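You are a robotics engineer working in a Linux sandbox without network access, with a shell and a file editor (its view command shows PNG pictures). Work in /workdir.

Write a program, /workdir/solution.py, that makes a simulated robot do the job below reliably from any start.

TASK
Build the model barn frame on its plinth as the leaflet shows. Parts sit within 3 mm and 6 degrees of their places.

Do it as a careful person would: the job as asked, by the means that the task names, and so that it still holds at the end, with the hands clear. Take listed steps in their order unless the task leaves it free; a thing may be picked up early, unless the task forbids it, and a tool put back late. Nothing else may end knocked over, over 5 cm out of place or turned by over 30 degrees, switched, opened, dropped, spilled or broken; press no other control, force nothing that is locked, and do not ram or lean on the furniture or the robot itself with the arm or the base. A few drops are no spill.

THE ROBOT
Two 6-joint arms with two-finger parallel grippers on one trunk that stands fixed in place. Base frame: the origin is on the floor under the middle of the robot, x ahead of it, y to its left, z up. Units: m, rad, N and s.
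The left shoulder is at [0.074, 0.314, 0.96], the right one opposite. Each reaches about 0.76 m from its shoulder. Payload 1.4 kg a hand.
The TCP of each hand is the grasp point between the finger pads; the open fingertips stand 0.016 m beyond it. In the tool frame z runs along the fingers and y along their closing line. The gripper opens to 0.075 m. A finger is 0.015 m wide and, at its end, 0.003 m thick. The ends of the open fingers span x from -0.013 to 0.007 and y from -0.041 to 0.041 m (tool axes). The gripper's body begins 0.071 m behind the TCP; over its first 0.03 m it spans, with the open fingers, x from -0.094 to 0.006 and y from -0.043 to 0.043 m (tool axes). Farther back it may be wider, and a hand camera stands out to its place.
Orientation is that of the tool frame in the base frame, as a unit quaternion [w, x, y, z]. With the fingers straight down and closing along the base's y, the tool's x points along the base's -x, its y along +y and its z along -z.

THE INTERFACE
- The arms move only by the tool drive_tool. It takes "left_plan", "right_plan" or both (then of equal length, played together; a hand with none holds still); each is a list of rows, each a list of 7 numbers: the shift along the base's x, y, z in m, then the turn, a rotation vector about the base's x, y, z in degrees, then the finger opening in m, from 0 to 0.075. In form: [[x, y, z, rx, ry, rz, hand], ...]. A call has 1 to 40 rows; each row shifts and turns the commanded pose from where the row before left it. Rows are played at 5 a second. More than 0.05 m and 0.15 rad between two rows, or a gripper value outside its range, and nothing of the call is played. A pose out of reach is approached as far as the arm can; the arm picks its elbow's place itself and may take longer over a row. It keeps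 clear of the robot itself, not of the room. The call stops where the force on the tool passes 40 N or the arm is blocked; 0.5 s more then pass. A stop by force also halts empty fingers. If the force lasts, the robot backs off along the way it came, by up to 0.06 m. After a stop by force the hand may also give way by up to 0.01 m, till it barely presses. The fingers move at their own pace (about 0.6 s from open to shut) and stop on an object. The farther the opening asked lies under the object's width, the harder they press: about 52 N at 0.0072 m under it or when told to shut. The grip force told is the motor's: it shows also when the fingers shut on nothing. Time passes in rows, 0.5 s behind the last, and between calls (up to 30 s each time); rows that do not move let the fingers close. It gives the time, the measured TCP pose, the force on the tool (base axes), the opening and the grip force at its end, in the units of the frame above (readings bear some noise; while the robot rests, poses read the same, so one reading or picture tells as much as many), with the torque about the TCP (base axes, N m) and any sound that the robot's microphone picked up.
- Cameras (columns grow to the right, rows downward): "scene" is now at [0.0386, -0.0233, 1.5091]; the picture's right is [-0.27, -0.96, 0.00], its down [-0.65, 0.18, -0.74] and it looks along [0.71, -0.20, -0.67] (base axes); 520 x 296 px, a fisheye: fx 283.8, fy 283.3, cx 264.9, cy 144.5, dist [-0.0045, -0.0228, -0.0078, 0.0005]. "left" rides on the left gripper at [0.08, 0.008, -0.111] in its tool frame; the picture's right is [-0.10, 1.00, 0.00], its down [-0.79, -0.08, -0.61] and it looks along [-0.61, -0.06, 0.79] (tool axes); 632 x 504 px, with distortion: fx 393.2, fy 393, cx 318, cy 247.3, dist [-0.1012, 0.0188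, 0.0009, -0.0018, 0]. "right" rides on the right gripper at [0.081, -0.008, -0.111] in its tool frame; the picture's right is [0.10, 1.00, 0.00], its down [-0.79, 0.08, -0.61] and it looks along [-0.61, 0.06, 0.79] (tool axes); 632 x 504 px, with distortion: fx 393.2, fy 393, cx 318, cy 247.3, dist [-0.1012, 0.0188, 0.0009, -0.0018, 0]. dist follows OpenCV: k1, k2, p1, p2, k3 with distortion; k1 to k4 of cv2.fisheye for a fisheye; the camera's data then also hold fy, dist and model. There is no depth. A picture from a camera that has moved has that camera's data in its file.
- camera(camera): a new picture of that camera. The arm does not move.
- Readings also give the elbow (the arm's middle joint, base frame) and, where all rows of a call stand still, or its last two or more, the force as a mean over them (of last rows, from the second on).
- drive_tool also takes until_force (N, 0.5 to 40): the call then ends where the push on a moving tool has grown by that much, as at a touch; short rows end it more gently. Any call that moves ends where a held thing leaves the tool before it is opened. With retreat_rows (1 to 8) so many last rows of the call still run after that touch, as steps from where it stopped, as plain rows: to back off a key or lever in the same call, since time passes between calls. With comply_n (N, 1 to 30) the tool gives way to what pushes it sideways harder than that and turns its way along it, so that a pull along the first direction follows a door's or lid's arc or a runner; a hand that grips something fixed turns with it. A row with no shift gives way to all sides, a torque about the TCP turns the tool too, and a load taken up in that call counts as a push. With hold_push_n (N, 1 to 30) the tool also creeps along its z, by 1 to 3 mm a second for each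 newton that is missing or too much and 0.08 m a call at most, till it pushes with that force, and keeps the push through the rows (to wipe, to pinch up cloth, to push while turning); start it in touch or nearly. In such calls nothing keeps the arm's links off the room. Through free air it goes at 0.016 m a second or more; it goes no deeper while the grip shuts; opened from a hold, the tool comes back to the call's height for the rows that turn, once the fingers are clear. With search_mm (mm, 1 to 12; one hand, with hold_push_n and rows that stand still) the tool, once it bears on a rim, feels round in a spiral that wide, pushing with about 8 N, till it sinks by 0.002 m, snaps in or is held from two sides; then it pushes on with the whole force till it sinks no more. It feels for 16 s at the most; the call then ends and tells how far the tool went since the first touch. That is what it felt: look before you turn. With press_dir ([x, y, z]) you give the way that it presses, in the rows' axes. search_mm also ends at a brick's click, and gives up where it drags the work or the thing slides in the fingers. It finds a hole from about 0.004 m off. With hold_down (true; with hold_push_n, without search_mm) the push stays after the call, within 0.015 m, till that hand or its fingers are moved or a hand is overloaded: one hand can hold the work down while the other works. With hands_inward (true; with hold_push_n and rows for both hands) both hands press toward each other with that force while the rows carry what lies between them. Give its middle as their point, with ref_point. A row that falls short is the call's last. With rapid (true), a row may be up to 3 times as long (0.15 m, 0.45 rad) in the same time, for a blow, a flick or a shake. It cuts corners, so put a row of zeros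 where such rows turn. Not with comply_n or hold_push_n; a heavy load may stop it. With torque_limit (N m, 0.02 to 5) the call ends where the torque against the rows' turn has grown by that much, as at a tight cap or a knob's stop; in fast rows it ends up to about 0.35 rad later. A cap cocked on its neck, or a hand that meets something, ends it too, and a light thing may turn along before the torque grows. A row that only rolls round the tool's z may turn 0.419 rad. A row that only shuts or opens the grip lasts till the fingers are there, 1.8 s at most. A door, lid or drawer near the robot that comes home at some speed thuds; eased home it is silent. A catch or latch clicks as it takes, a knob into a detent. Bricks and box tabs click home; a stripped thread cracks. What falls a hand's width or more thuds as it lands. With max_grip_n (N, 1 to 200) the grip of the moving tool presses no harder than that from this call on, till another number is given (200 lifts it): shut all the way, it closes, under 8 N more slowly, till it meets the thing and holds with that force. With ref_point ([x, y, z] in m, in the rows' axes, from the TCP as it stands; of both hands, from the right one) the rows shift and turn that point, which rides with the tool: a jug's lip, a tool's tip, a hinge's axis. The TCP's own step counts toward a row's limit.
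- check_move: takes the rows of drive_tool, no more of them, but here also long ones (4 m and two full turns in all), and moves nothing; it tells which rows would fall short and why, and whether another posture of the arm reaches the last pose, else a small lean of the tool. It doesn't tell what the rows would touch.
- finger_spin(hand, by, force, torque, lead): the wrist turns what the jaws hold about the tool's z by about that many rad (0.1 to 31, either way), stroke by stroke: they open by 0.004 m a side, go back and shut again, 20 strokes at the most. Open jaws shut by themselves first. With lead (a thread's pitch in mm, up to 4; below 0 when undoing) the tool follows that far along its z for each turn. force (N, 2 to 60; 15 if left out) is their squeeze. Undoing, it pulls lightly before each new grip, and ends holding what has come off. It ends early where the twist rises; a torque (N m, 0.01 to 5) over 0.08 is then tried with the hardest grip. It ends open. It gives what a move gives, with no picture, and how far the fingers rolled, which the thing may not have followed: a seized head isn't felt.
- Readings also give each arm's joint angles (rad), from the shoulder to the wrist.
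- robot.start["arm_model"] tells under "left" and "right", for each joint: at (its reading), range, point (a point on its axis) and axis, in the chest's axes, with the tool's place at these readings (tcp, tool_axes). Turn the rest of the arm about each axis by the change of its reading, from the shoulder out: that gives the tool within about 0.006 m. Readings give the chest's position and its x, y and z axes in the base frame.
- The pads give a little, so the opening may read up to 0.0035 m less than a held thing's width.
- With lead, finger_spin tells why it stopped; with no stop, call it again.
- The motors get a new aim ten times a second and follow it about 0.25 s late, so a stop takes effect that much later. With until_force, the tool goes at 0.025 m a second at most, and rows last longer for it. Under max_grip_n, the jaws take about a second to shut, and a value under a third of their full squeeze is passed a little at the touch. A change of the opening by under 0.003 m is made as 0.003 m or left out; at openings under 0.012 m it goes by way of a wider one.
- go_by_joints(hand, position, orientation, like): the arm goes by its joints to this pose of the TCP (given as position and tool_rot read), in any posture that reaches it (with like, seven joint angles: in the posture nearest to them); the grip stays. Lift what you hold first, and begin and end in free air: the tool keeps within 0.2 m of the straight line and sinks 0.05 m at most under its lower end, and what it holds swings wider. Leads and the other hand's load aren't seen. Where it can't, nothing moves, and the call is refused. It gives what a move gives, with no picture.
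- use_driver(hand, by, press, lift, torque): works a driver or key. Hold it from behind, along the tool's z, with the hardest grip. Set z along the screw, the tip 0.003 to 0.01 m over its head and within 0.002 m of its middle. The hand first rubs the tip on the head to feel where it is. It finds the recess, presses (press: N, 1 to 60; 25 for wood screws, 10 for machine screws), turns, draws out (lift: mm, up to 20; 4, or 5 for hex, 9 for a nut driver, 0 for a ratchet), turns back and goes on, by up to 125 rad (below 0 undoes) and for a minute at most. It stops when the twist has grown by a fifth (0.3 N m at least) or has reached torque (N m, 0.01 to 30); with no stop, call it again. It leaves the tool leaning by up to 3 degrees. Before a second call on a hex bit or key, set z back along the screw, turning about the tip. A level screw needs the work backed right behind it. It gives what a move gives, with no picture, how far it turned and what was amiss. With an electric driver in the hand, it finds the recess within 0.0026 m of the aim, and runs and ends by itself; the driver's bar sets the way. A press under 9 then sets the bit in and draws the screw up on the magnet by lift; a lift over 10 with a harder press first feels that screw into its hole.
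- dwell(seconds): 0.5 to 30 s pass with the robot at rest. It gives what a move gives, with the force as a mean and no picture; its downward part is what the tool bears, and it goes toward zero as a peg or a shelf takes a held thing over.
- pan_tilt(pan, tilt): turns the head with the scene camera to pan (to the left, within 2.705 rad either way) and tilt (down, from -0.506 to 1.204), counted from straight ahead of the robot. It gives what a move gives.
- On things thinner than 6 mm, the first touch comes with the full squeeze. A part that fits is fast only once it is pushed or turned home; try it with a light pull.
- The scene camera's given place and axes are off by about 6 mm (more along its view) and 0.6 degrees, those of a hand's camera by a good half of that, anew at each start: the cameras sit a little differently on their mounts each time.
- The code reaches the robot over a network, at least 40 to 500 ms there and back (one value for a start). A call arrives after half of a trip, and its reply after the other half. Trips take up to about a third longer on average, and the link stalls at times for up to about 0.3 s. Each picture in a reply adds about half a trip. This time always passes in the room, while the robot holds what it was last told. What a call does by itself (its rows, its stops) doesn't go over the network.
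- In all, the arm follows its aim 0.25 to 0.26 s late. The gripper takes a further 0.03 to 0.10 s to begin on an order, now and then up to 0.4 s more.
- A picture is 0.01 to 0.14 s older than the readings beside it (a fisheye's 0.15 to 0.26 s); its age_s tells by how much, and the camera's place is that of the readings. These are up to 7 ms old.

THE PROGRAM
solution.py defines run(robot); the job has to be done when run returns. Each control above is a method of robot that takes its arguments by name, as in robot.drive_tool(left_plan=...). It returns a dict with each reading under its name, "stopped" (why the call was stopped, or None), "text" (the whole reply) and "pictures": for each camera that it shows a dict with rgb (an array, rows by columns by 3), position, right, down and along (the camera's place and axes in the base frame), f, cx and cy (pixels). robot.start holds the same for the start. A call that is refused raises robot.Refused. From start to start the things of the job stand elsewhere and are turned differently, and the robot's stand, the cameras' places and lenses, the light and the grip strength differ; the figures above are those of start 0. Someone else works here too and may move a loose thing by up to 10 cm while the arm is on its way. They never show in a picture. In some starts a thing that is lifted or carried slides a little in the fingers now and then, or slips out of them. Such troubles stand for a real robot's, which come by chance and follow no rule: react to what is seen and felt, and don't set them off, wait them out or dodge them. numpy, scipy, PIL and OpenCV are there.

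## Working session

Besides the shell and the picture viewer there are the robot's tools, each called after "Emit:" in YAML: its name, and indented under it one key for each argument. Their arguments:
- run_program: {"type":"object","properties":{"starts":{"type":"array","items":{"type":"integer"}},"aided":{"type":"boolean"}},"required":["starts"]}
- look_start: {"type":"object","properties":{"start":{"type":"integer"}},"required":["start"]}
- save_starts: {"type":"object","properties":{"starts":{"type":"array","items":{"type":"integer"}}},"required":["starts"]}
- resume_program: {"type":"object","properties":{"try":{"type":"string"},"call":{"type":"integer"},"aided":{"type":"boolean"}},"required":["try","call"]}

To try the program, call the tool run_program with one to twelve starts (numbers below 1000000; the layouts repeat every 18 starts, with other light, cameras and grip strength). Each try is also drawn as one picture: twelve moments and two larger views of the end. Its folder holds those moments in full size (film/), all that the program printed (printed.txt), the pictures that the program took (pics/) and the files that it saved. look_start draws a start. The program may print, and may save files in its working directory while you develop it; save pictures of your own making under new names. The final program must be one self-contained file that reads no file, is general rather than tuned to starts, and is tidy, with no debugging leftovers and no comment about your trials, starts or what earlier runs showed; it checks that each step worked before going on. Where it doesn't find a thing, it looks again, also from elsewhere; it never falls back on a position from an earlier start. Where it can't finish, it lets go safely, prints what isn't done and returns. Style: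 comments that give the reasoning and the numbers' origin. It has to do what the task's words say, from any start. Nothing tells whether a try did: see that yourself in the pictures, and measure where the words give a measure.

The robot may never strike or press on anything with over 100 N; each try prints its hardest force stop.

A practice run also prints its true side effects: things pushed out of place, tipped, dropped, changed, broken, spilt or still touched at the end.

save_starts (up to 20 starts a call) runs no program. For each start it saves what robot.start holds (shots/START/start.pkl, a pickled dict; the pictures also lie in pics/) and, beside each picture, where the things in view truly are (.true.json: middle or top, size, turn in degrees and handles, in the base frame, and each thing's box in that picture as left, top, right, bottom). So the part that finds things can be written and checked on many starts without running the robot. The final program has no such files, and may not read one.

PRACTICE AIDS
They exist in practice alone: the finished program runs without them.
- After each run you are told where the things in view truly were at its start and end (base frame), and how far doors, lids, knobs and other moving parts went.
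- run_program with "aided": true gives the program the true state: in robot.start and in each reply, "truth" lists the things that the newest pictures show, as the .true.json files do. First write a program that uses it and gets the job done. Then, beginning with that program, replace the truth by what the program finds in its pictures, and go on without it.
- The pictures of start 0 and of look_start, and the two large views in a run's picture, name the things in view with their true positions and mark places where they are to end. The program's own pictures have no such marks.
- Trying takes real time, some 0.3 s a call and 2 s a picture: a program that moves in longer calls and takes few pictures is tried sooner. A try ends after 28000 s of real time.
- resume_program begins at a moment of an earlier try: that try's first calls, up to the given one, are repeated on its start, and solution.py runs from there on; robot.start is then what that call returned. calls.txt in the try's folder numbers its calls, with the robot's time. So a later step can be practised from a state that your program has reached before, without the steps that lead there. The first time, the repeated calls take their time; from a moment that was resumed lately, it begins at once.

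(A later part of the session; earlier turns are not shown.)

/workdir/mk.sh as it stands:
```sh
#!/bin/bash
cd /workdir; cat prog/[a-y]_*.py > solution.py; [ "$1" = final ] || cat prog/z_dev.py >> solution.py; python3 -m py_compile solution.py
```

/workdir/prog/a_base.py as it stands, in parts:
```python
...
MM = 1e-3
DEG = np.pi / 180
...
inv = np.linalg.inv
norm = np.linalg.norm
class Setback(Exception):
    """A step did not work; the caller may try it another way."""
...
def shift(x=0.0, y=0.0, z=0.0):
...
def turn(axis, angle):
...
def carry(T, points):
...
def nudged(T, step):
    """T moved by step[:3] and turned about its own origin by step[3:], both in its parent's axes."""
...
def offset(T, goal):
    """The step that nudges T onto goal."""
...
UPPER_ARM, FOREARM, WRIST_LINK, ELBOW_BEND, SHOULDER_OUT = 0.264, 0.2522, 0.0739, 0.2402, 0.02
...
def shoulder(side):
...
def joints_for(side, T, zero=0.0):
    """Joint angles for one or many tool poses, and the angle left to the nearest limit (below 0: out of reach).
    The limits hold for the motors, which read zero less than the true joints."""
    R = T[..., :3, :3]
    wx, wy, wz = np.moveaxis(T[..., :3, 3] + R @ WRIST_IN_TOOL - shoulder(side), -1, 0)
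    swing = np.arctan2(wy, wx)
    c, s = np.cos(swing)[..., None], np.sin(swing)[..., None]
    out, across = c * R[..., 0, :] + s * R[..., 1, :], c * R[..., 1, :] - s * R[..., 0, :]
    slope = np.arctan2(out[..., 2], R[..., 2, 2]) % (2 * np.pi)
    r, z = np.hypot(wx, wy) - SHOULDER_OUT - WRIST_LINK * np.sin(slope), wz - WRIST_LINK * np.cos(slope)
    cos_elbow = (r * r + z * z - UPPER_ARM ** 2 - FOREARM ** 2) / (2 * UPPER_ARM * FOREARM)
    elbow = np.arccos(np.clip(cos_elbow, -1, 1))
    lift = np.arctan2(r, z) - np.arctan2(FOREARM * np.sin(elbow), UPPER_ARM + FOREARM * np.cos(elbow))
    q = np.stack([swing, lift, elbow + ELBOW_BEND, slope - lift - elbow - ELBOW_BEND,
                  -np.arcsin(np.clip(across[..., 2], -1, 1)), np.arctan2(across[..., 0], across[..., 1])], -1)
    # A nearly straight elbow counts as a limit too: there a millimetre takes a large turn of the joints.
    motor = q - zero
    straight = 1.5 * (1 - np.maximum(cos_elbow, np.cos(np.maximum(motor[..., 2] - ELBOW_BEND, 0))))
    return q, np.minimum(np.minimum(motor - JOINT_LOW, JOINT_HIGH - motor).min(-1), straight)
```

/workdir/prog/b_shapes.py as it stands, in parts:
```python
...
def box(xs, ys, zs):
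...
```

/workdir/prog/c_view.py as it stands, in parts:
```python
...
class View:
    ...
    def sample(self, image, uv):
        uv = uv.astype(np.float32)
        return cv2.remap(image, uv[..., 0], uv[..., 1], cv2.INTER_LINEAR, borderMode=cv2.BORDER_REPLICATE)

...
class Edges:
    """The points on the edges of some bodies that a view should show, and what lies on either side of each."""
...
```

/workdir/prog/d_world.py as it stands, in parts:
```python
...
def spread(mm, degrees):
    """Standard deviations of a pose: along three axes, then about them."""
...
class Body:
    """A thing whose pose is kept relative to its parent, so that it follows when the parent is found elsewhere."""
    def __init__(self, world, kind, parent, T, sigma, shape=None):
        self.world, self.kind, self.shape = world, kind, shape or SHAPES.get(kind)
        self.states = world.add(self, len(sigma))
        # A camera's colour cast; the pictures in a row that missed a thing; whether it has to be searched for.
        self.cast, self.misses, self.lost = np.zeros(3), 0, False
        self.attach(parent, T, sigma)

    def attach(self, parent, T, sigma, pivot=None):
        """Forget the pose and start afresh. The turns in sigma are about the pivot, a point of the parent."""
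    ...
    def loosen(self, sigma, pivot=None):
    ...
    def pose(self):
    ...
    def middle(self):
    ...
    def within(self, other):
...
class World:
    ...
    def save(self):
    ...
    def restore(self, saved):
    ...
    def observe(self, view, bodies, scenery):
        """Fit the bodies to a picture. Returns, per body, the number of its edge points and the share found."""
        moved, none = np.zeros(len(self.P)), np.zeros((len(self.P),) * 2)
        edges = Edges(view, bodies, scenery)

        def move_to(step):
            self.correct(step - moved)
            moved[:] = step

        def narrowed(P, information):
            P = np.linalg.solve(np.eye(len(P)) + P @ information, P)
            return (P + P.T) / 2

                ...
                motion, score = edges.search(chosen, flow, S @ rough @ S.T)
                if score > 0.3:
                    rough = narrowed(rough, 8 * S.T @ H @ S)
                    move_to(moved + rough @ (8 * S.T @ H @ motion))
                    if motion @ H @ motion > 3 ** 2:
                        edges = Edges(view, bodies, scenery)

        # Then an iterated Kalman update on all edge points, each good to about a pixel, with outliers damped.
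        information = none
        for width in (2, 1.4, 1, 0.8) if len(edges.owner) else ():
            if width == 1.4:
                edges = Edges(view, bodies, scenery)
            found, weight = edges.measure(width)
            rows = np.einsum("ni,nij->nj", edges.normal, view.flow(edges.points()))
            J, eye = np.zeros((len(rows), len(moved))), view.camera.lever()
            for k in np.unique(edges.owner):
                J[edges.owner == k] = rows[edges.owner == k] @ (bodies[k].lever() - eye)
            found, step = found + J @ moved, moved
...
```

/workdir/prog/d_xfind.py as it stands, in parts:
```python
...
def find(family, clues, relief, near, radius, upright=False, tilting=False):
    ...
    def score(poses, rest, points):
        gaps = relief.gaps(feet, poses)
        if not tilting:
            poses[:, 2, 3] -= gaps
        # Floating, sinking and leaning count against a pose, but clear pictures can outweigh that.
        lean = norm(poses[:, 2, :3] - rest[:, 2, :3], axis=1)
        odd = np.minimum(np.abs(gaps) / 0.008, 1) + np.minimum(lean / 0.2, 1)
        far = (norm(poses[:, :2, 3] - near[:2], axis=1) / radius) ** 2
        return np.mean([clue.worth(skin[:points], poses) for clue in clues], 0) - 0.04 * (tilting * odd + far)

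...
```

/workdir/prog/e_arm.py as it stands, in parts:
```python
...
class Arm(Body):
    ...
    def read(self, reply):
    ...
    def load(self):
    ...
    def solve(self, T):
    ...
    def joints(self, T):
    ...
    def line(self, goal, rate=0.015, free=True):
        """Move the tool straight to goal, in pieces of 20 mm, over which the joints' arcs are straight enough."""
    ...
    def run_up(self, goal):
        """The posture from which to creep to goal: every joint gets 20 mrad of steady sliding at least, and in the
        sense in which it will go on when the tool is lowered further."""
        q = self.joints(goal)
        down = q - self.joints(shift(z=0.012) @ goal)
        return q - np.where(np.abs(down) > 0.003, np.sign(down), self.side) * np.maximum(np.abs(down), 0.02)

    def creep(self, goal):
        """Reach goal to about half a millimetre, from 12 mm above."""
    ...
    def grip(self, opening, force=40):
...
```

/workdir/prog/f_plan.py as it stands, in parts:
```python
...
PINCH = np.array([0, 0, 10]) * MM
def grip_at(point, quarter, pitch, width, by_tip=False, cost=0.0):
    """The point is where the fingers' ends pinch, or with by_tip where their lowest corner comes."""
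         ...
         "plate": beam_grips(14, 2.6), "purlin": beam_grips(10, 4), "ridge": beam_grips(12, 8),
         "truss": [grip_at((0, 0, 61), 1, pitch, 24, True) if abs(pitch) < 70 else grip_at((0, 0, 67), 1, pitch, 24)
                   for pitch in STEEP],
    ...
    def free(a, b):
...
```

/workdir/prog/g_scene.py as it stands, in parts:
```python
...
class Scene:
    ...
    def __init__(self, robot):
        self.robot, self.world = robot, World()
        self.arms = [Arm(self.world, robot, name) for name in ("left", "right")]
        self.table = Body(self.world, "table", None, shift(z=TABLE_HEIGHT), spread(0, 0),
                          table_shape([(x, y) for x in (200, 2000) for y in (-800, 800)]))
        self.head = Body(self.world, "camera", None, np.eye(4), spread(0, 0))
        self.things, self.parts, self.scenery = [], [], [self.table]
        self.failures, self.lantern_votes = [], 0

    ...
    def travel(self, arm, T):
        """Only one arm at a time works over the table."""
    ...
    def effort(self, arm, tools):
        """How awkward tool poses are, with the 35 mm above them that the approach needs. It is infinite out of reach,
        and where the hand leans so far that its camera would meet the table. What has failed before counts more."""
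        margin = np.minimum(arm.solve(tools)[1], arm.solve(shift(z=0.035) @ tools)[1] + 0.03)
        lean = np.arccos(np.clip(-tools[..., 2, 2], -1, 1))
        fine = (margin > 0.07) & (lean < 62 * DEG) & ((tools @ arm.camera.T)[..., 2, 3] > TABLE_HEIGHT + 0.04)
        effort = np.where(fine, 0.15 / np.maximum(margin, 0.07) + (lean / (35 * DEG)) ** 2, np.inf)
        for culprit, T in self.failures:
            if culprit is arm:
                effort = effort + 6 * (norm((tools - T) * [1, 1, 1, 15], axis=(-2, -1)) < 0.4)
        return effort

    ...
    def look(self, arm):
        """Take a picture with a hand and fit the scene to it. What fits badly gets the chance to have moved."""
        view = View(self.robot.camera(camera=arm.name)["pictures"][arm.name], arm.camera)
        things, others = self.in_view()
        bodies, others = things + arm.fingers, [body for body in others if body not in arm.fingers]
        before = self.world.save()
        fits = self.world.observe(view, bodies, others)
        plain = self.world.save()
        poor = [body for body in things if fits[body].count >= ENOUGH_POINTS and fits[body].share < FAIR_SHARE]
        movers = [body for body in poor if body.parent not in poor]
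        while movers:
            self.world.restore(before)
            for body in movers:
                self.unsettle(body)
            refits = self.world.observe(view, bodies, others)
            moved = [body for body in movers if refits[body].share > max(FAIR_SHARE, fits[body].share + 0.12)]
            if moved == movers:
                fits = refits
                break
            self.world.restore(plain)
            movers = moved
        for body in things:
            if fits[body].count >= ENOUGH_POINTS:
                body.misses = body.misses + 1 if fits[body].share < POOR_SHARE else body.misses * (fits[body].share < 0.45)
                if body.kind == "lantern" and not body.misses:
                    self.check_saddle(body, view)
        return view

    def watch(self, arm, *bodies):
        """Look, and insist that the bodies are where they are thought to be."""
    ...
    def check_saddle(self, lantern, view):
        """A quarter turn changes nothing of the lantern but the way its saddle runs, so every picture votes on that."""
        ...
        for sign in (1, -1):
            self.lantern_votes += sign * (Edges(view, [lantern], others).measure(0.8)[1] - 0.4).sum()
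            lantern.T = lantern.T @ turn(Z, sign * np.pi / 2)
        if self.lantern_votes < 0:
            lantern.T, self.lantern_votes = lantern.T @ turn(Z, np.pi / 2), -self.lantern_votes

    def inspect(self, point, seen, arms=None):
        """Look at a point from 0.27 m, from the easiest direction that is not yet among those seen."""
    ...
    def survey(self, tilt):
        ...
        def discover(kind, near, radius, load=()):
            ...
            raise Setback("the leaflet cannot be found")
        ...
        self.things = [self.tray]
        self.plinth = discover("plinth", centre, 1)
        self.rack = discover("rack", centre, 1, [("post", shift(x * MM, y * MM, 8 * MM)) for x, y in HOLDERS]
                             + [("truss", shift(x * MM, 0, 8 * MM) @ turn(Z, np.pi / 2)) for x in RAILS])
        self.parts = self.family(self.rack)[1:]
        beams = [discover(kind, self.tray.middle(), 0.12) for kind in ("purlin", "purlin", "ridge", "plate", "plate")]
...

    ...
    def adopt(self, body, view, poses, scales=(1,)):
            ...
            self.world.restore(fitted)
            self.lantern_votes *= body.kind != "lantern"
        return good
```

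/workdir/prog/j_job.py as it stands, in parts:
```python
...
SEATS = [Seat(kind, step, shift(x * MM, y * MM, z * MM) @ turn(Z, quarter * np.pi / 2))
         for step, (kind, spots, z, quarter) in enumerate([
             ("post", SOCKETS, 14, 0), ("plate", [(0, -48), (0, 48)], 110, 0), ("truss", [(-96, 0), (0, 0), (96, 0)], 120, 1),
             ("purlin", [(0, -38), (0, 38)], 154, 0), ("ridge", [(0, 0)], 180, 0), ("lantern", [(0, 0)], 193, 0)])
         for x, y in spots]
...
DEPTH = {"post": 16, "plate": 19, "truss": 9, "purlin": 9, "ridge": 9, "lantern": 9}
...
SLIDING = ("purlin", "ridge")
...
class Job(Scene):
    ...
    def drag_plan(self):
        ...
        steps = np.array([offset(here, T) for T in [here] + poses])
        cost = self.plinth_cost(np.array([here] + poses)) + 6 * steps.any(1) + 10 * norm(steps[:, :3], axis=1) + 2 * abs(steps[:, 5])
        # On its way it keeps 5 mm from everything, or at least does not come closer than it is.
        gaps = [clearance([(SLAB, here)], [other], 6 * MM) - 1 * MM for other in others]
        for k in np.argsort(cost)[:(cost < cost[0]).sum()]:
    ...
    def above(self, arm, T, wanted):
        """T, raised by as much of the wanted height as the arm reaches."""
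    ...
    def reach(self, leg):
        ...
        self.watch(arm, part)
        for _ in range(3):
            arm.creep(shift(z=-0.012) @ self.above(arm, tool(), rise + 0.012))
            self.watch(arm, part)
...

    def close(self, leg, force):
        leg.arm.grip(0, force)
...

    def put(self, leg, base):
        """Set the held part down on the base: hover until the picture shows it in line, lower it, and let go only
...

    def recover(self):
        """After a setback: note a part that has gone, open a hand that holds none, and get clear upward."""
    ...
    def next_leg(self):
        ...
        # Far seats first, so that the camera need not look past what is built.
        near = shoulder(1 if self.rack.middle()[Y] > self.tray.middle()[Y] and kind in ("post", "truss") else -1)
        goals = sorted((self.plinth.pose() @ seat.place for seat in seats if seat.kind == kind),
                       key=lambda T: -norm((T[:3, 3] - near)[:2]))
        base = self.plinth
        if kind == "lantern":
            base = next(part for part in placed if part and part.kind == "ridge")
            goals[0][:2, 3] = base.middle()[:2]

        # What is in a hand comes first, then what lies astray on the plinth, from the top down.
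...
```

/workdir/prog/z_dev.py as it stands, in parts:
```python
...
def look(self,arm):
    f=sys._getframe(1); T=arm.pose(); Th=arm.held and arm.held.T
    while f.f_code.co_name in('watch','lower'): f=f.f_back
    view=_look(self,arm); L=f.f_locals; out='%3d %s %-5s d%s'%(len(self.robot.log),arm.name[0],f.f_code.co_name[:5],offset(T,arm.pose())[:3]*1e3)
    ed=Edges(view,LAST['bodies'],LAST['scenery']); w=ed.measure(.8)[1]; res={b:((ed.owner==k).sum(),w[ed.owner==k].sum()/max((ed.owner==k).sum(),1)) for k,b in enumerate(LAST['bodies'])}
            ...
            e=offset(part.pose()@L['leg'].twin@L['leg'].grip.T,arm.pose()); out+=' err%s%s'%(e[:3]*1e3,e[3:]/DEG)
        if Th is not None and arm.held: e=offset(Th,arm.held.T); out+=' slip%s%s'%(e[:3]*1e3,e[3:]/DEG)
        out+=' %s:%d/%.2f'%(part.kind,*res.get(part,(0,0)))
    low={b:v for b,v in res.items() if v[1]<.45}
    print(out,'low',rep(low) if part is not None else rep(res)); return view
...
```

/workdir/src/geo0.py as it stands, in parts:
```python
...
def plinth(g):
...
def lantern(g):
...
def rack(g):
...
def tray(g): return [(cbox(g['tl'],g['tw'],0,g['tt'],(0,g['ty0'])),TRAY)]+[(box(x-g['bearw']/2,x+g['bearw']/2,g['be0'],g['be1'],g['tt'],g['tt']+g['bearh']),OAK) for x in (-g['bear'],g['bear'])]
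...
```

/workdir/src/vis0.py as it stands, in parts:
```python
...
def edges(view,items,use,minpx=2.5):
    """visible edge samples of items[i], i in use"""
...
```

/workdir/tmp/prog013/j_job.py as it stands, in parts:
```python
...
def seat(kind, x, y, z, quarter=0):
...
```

```bash
cd /workdir; python3 - <<'EOF'
def edit(p,*pairs):
    s=open(p).read()
    for a,b in pairs:
        assert s.count(a)==1,(p,a,s.count(a))
        s=s.replace(a,b)
    open(p,'w').write(s)
open('ed.py','w').write('''def edit(p,*pairs):
    p='/workdir/prog/'+p; s=open(p).read()
    for a,b in pairs:
        assert s.count(a)==1,(p,a,s.count(a))
        s=s.replace(a,b)
    open(p,'w').write(s)
def between(p,a,b,new):
    p='/workdir/prog/'+p; s=open(p).read(); i=s.index(a); j=s.index(b,i) if b else len(s)
    open(p,'w').write(s[:i]+new+s[j:])
''')
exec(open('ed.py').read())
edit('a_base.py',("straight = 1.5 * (1","straight = 0.9 * (1"))
edit('c_view.py',('''        uv = uv.astype(np.float32)
''','''        if not uv.size:
            return np.zeros(uv.shape[:-1] + image.shape[2:])
        uv = uv.astype(np.float32)
'''))
edit('d_world.py',('''        # A camera's colour cast; the pictures in a row that missed a thing; whether it has to be searched for.
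        self.cast, self.misses, self.lost = np.zeros(3), 0, False
''','''        # A camera's colour cast; the pictures in a row that missed a thing; whether it has to be searched for; and
        # the evidence that the lantern is not a quarter turn off.
        self.cast, self.misses, self.lost, self.votes = np.zeros(3), 0, False, 0
'''),("for width in (2, 1.4, 1, 0.8) if len(edges.owner) else ():","for width in (2, 1.4, 1, 0.8):"),
("        moved, none = np.zeros(len(self.P)), np.zeros((len(self.P),) * 2)\n        edges = Edges(view, bodies, scenery)\n","        moved, edges = np.zeros(len(self.P)), Edges(view, bodies, scenery)\n"),
("        information = none\n",""))
edit('d_xfind.py',('''        gaps = relief.gaps(feet, poses)
        if not tilting:
            poses[:, 2, 3] -= gaps
''','''        poses[:, Z, 3] = np.maximum(poses[:, Z, 3], -(poses[:, Z, :3] @ feet.T).min(1))
        gaps = relief.gaps(feet, poses)
        if not tilting:
            poses[:, Z, 3] -= gaps
'''))
edit('e_arm.py',("down = q - self.joints(shift(z=0.012) @ goal)","down = self.solve(shift(z=-0.012) @ goal)[0] - q"))
edit('f_plan.py',("grip_at((0, 0, 61), 1","grip_at((0, 0, 62), 1"))
edit('g_scene.py',("self.failures, self.lantern_votes = [], 0","self.failures = []"),
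("self.lantern_votes += sign","lantern.votes += sign"),
('''        if self.lantern_votes < 0:
            lantern.T, self.lantern_votes = lantern.T @ turn(Z, np.pi / 2), -self.lantern_votes''','''        if lantern.votes < 0:
            lantern.T, lantern.votes = lantern.T @ turn(Z, np.pi / 2), -lantern.votes'''),
('self.lantern_votes *= body.kind != "lantern"','body.votes = 0'),
("movers = [body for body in poor if body.parent not in poor]","movers = [body for body in poor if not any(body.parent.within(other) for other in poor)]"),
('''        margin = np.minimum(arm.solve(tools)[1], arm.solve(shift(z=0.035) @ tools)[1] + 0.03)
''','''        q, margin = arm.solve(tools)
        margin = np.minimum(margin, arm.solve(shift(z=0.035) @ tools)[1] + 0.03)
'''),
('''        effort = np.where(fine, 0.15 / np.maximum(margin, 0.07) + (lean / (35 * DEG)) ** 2, np.inf)
''','''        # With the elbow bent by less than 0.6 rad, the tool's scatter grows from 2 mm to 6.
        stretch = (0.6 / np.maximum(q[..., 2] - ELBOW_BEND, 0.3)) ** 4
        effort = np.where(fine, 0.1 / np.maximum(margin, 0.07) + stretch + (lean / (35 * DEG)) ** 2, np.inf)
'''),
('''        self.plinth = discover("plinth", centre, 1)
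''','''        self.plinth = discover("plinth", centre, 1)
        # The posts have play in their sockets, so all that they carry shifts together.
        self.roof = Body(self.world, "roof", self.plinth, np.eye(4), spread((0.4, 0.4, 0), (0, 0, 0.1)))
'''))
edit('j_job.py',("+ 6 * steps.any(1) + 10 * norm(steps[:, :3], axis=1) + 2 * abs(steps[:, 5])\n","+ 10 * norm(steps[:, :3], axis=1) + 2 * abs(steps[:, 5])\n        cost[1:] += 5\n"),
('''        goals = sorted((self.plinth.pose() @ seat.place for seat in seats if seat.kind == kind),
                       key=lambda T: -norm((T[:3, 3] - near)[:2]))
        base = self.plinth
        if kind == "lantern":
            base = next(part for part in placed if part and part.kind == "ridge")
            goals[0][:2, 3] = base.middle()[:2]
''','''        base, places = self.plinth if kind == "post" else self.roof, [seat.place for seat in seats if seat.kind == kind]
        if kind == "lantern":
            base, places = placed[-2], [inv(SEATS[-2].place) @ SEATS[-1].place]
        goals = sorted((base.pose() @ place for place in places), key=lambda T: -norm((T[:3, 3] - near)[:2]))
'''),
('''        near = shoulder(1 if self.rack.middle()[Y] > self.tray.middle()[Y] and kind in ("post", "truss") else -1)
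''','''        near = shoulder(1 if kind in ("post", "truss") else -1)
'''))
between('j_job.py','''        for _ in range(3):
            arm.creep(shift(z=-0.012)''','''    def close(self''','''        for attempt in range(3):
            for _ in range(3):
                arm.creep(self.above(arm, tool(), rise))
                self.watch(arm, part)
                if norm(offset(arm.pose(), tool())[:2]) < 2 * MM:
                    break
            arm.line(tool())
            self.watch(arm, part)
            miss = offset(arm.pose(), tool())
            if max(norm(miss[:2]) - 1 * MM, abs(miss[Z])) < (2.6 + 0.7 * attempt) * MM:
                return
            arm.line(self.above(arm, tool(), rise))
        raise Setback(f"the fingers did not get round the {part.kind}")

''')
between('j_job.py','''    def put(self, leg, base):''','''    def recover(self)''','''    def pressed_pose(self, arm, base):
        """The held part's pose on the base while the hand presses it down. A few newtons make the frame lean by up to
        5 mm and the arm's gears change sides; all that springs back, so nothing else is kept of this picture."""
        before = self.world.save()
        self.roof.loosen(spread((3, 3, 0.3), (0, 0, 0.7)))
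        for post in self.parts:
            post.loosen(spread(0, (1.5, 1.5, 0)) * (post.parent is self.plinth))
        arm.loosen(np.r_[np.full(6, 0.3 * DEG), np.zeros(18)])
        arm.held.loosen(spread((0.5, 0.1, 0.5), (1, 1, 0.5)), PINCH)
        self.look(arm)
        T = inv(base.pose()) @ arm.held.pose()
        self.world.restore(before)
        return T

    def put(self, leg, base):
        """Set the held part down on the base: hover until the picture shows it in line, lower it, and let go only
        when the picture shows it home."""
        arm, part, seating = leg.arm, leg.part, base is not self.table
        place, corners = inv(base.pose()) @ leg.target, box(*zip(part.shape.low, part.shape.high))
        feet = corners[np.argsort(carry(place, corners)[:, Z])[:4]]
        hover, bias = ((DEPTH[part.kind] + 6) if seating else 15) * MM, np.zeros(3)
        lengthwise, watched = place[:3, X] * (seating and part.kind in SLIDING), (part, self.plinth) * seating
        self.attempt = arm, leg.target @ inv(part.T)

        def tool(z, aside=0):
            return base.pose() @ shift(*(bias + aside)[:2], z) @ place @ inv(part.T)

        def error(T):
            return carry(T, feet) - carry(place, feet)

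        def lower():
            # The soft arm presses with about 1 N for each mm of extra aim, and its height scatters by 2 mm.
            aside = 0
            for depth in (4, 7):
                arm.line(tool(-depth * MM, aside), 0.01, free=False)
                T = self.pressed_pose(arm, base)
                if error(T)[:, Z].mean() < 1.5 * MM and error(T)[:, Z].max() < 3 * MM:
                    return T, True
                aside = -error(T).mean(0)
            return T, False

        self.travel(arm, self.above(arm, tool(hover), 0.03))
        self.watch(arm, *watched)
        for attempt in range(5):
            for _ in range(4 if seating else 1):
                arm.creep(tool(hover))
                self.watch(arm, *watched)
                if norm((error(inv(base.pose()) @ part.pose()) - bias)[:, :2], axis=1).max() < 1.1 * MM:
                    break
            T, home = lower()
            along = error(T).mean(0) @ lengthwise
            if not seating or (home and abs(along) < (1 + 0.2 * attempt) * MM):
                break
            bias -= 0.5 * home * along * lengthwise
            arm.line(tool(hover))
        else:
            raise Setback(f"the {part.kind} does not go home")

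        # Let go, it settles into its seat, and keeps only the offsets that the seat leaves free.
        step = np.r_[along * lengthwise, 0, 0, 0] if seating else offset(place, T) * [1, 1, 0, 0, 0, 1]
        arm.grip(leg.leaving)
        arm.held = None
        part.attach(base, nudged(place, step), spread((0.7, 0.7, 0.5), 0.7) * (1 if seating else 2))
        arm.line(self.above(arm, arm.pose(), 0.055))
        self.watch(arm, part)
        # The fingers hide one end of a beam and the other lies outside the picture, so that takes a look of its own.
        if lengthwise.any():
            self.inspect(part.middle(), [arm.camera.pose()[:3, 3]])

''')
edit('z_dev.py',("while f.f_code.co_name in('watch','lower'): f=f.f_back","tag='P' if f.f_code.co_name=='pressed_pose' else ' '\n    while f.f_code.co_name in('watch','lower','pressed_pose'): f=f.f_back"),
("'%3d %s %-5s d%s'%(len(self.robot.log),arm.name[0],","'%3d %s %-5s d%s'%(len(self.robot.log),arm.name[0]+tag,"),
("        if Th is not None and arm.held:","        if tag=='P': out+=' roof%s'%(self.roof.T[:3,3]*1e3)\n        if Th is not None and arm.held:"),
("    low={b:v","    if f.f_code.co_name=='inspect':\n        for b in self.parts:\n            if b.parent.kind in('roof','ridge') and b.kind in SLIDING: out+=' %s@%.1f'%(b.kind,(inv(self.plinth.pose())@b.pose())[0,3]*1e3)\n    low={b:v"))
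EOF
./mk.sh; python3 -c "
import json;d=json.load(open('/workdir/shots/5/pics/000_scene.true.json'));print(str(d)[:700]); print([t for t in (d if isinstance(d,list) else d['things']) if 'lantern' in t['name']])"; ls shots/5 shots/5/pics
```

```text
{'time_s': 0.0, 'things': [{'name': 'barn plinth', 'centre': [0.508, 0.025, 0.755], 'size': [0.24, 0.14, 0.03], 'yaw': 147.0, 'tilt': 0, 'foot_top_z': [0.74, 0.77], 'box': [211, 43, 286, 120]}, {'name': 'barn post', 'centre': [0.378, 0.315, 0.805], 'size': [0.014, 0.014, 0.115], 'yaw': -90.0, 'tilt': 0, 'foot_top_z': [0.748, 0.863], 'box': [142, 98, 158, 118]}, {'name': 'barn post', 'centre': [0.378, 0.26, 0.805], 'size': [0.014, 0.014, 0.115], 'yaw': -90.0, 'tilt': 0, 'foot_top_z': [0.748, 0.863], 'box': [160, 97, 176, 118]}, {'name': 'barn post', 'centre': [0.378, 0.205, 0.805], 'size': [0.014, 0.014, 0.115], 'yaw': -90.0, 'tilt': 0, 'foot_top_z': [0.748, 0.863], 'box': [180, 97, 194, 117]
[{'name': 'roof lantern', 'centre': [0.372, -0.436, 0.754], 'size': [0.03, 0.03, 0.049], 'yaw': 149.0, 'tilt': 87, 'foot_top_z': [0.738, 0.771], 'box': [393, 108, 410, 124]}]
shots/5:
pics
start.pkl

shots/5/pics:
000_left.json
000_left.png
000_left.true.json
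000_right.json
000_right.png
000_right.true.json
000_scene.json
000_scene.png
000_scene.true.json
```

```bash
cd /workdir; ls; ls prog runs; wc -l prog/*.py
```

```text
__pycache__
cl.py
crop.py
dv.py
ed.py
fr.py
g9.py
jr.py
lay.py
mk.sh
ml.py
mont.py
ov.py
pics
plot.py
prog
pv.py
rp.py
rp13.py
runs
shots
sn.py
solution.py
src
start0
t1.py
t10.py
t2.py
t3.py
t4.py
t5.py
t6.py
t7.py
t8.py
t9.py
tmp
tr.py
u1.py
u2.py
u3.py
u4.py
u5.py
u6.py
u7.py
v1.py
v10.py
v2.py
v3.py
v4.py
v5.py
v6.py
v7.py
v8.py
v9.py
w1.py
w2.py
w3.py
w4.py
w5.py
w6.py
prog:
a_base.py
b_shapes.py
c_view.py
d_world.py
d_xfind.py
e_arm.py
f_plan.py
g_scene.py
j_job.py
z_dev.py

runs:
002_start1
003_start1
004_start9
005_start9
006_start9
007_start9
008_start9
009_start9
010_start1
011_start1
012_start0
012_start17
012_start8
012_start9
013_start0
013_start1
013_start10
013_start14
013_start16
013_start17
013_start18
013_start19
013_start21
013_start3
013_start4
013_start9
014_start11
014_start12
014_start13
014_start15
014_start2
014_start5
014_start6
014_start7
014_start8
015_start0
015_start16
015_start2
015_start5
  136 prog/a_base.py
  170 prog/b_shapes.py
  210 prog/c_view.py
  129 prog/d_world.py
  130 prog/d_xfind.py
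  200 prog/e_arm.py
   88 prog/f_plan.py
  270 prog/g_scene.py
  421 prog/j_job.py
   87 prog/z_dev.py
 1841 total
```

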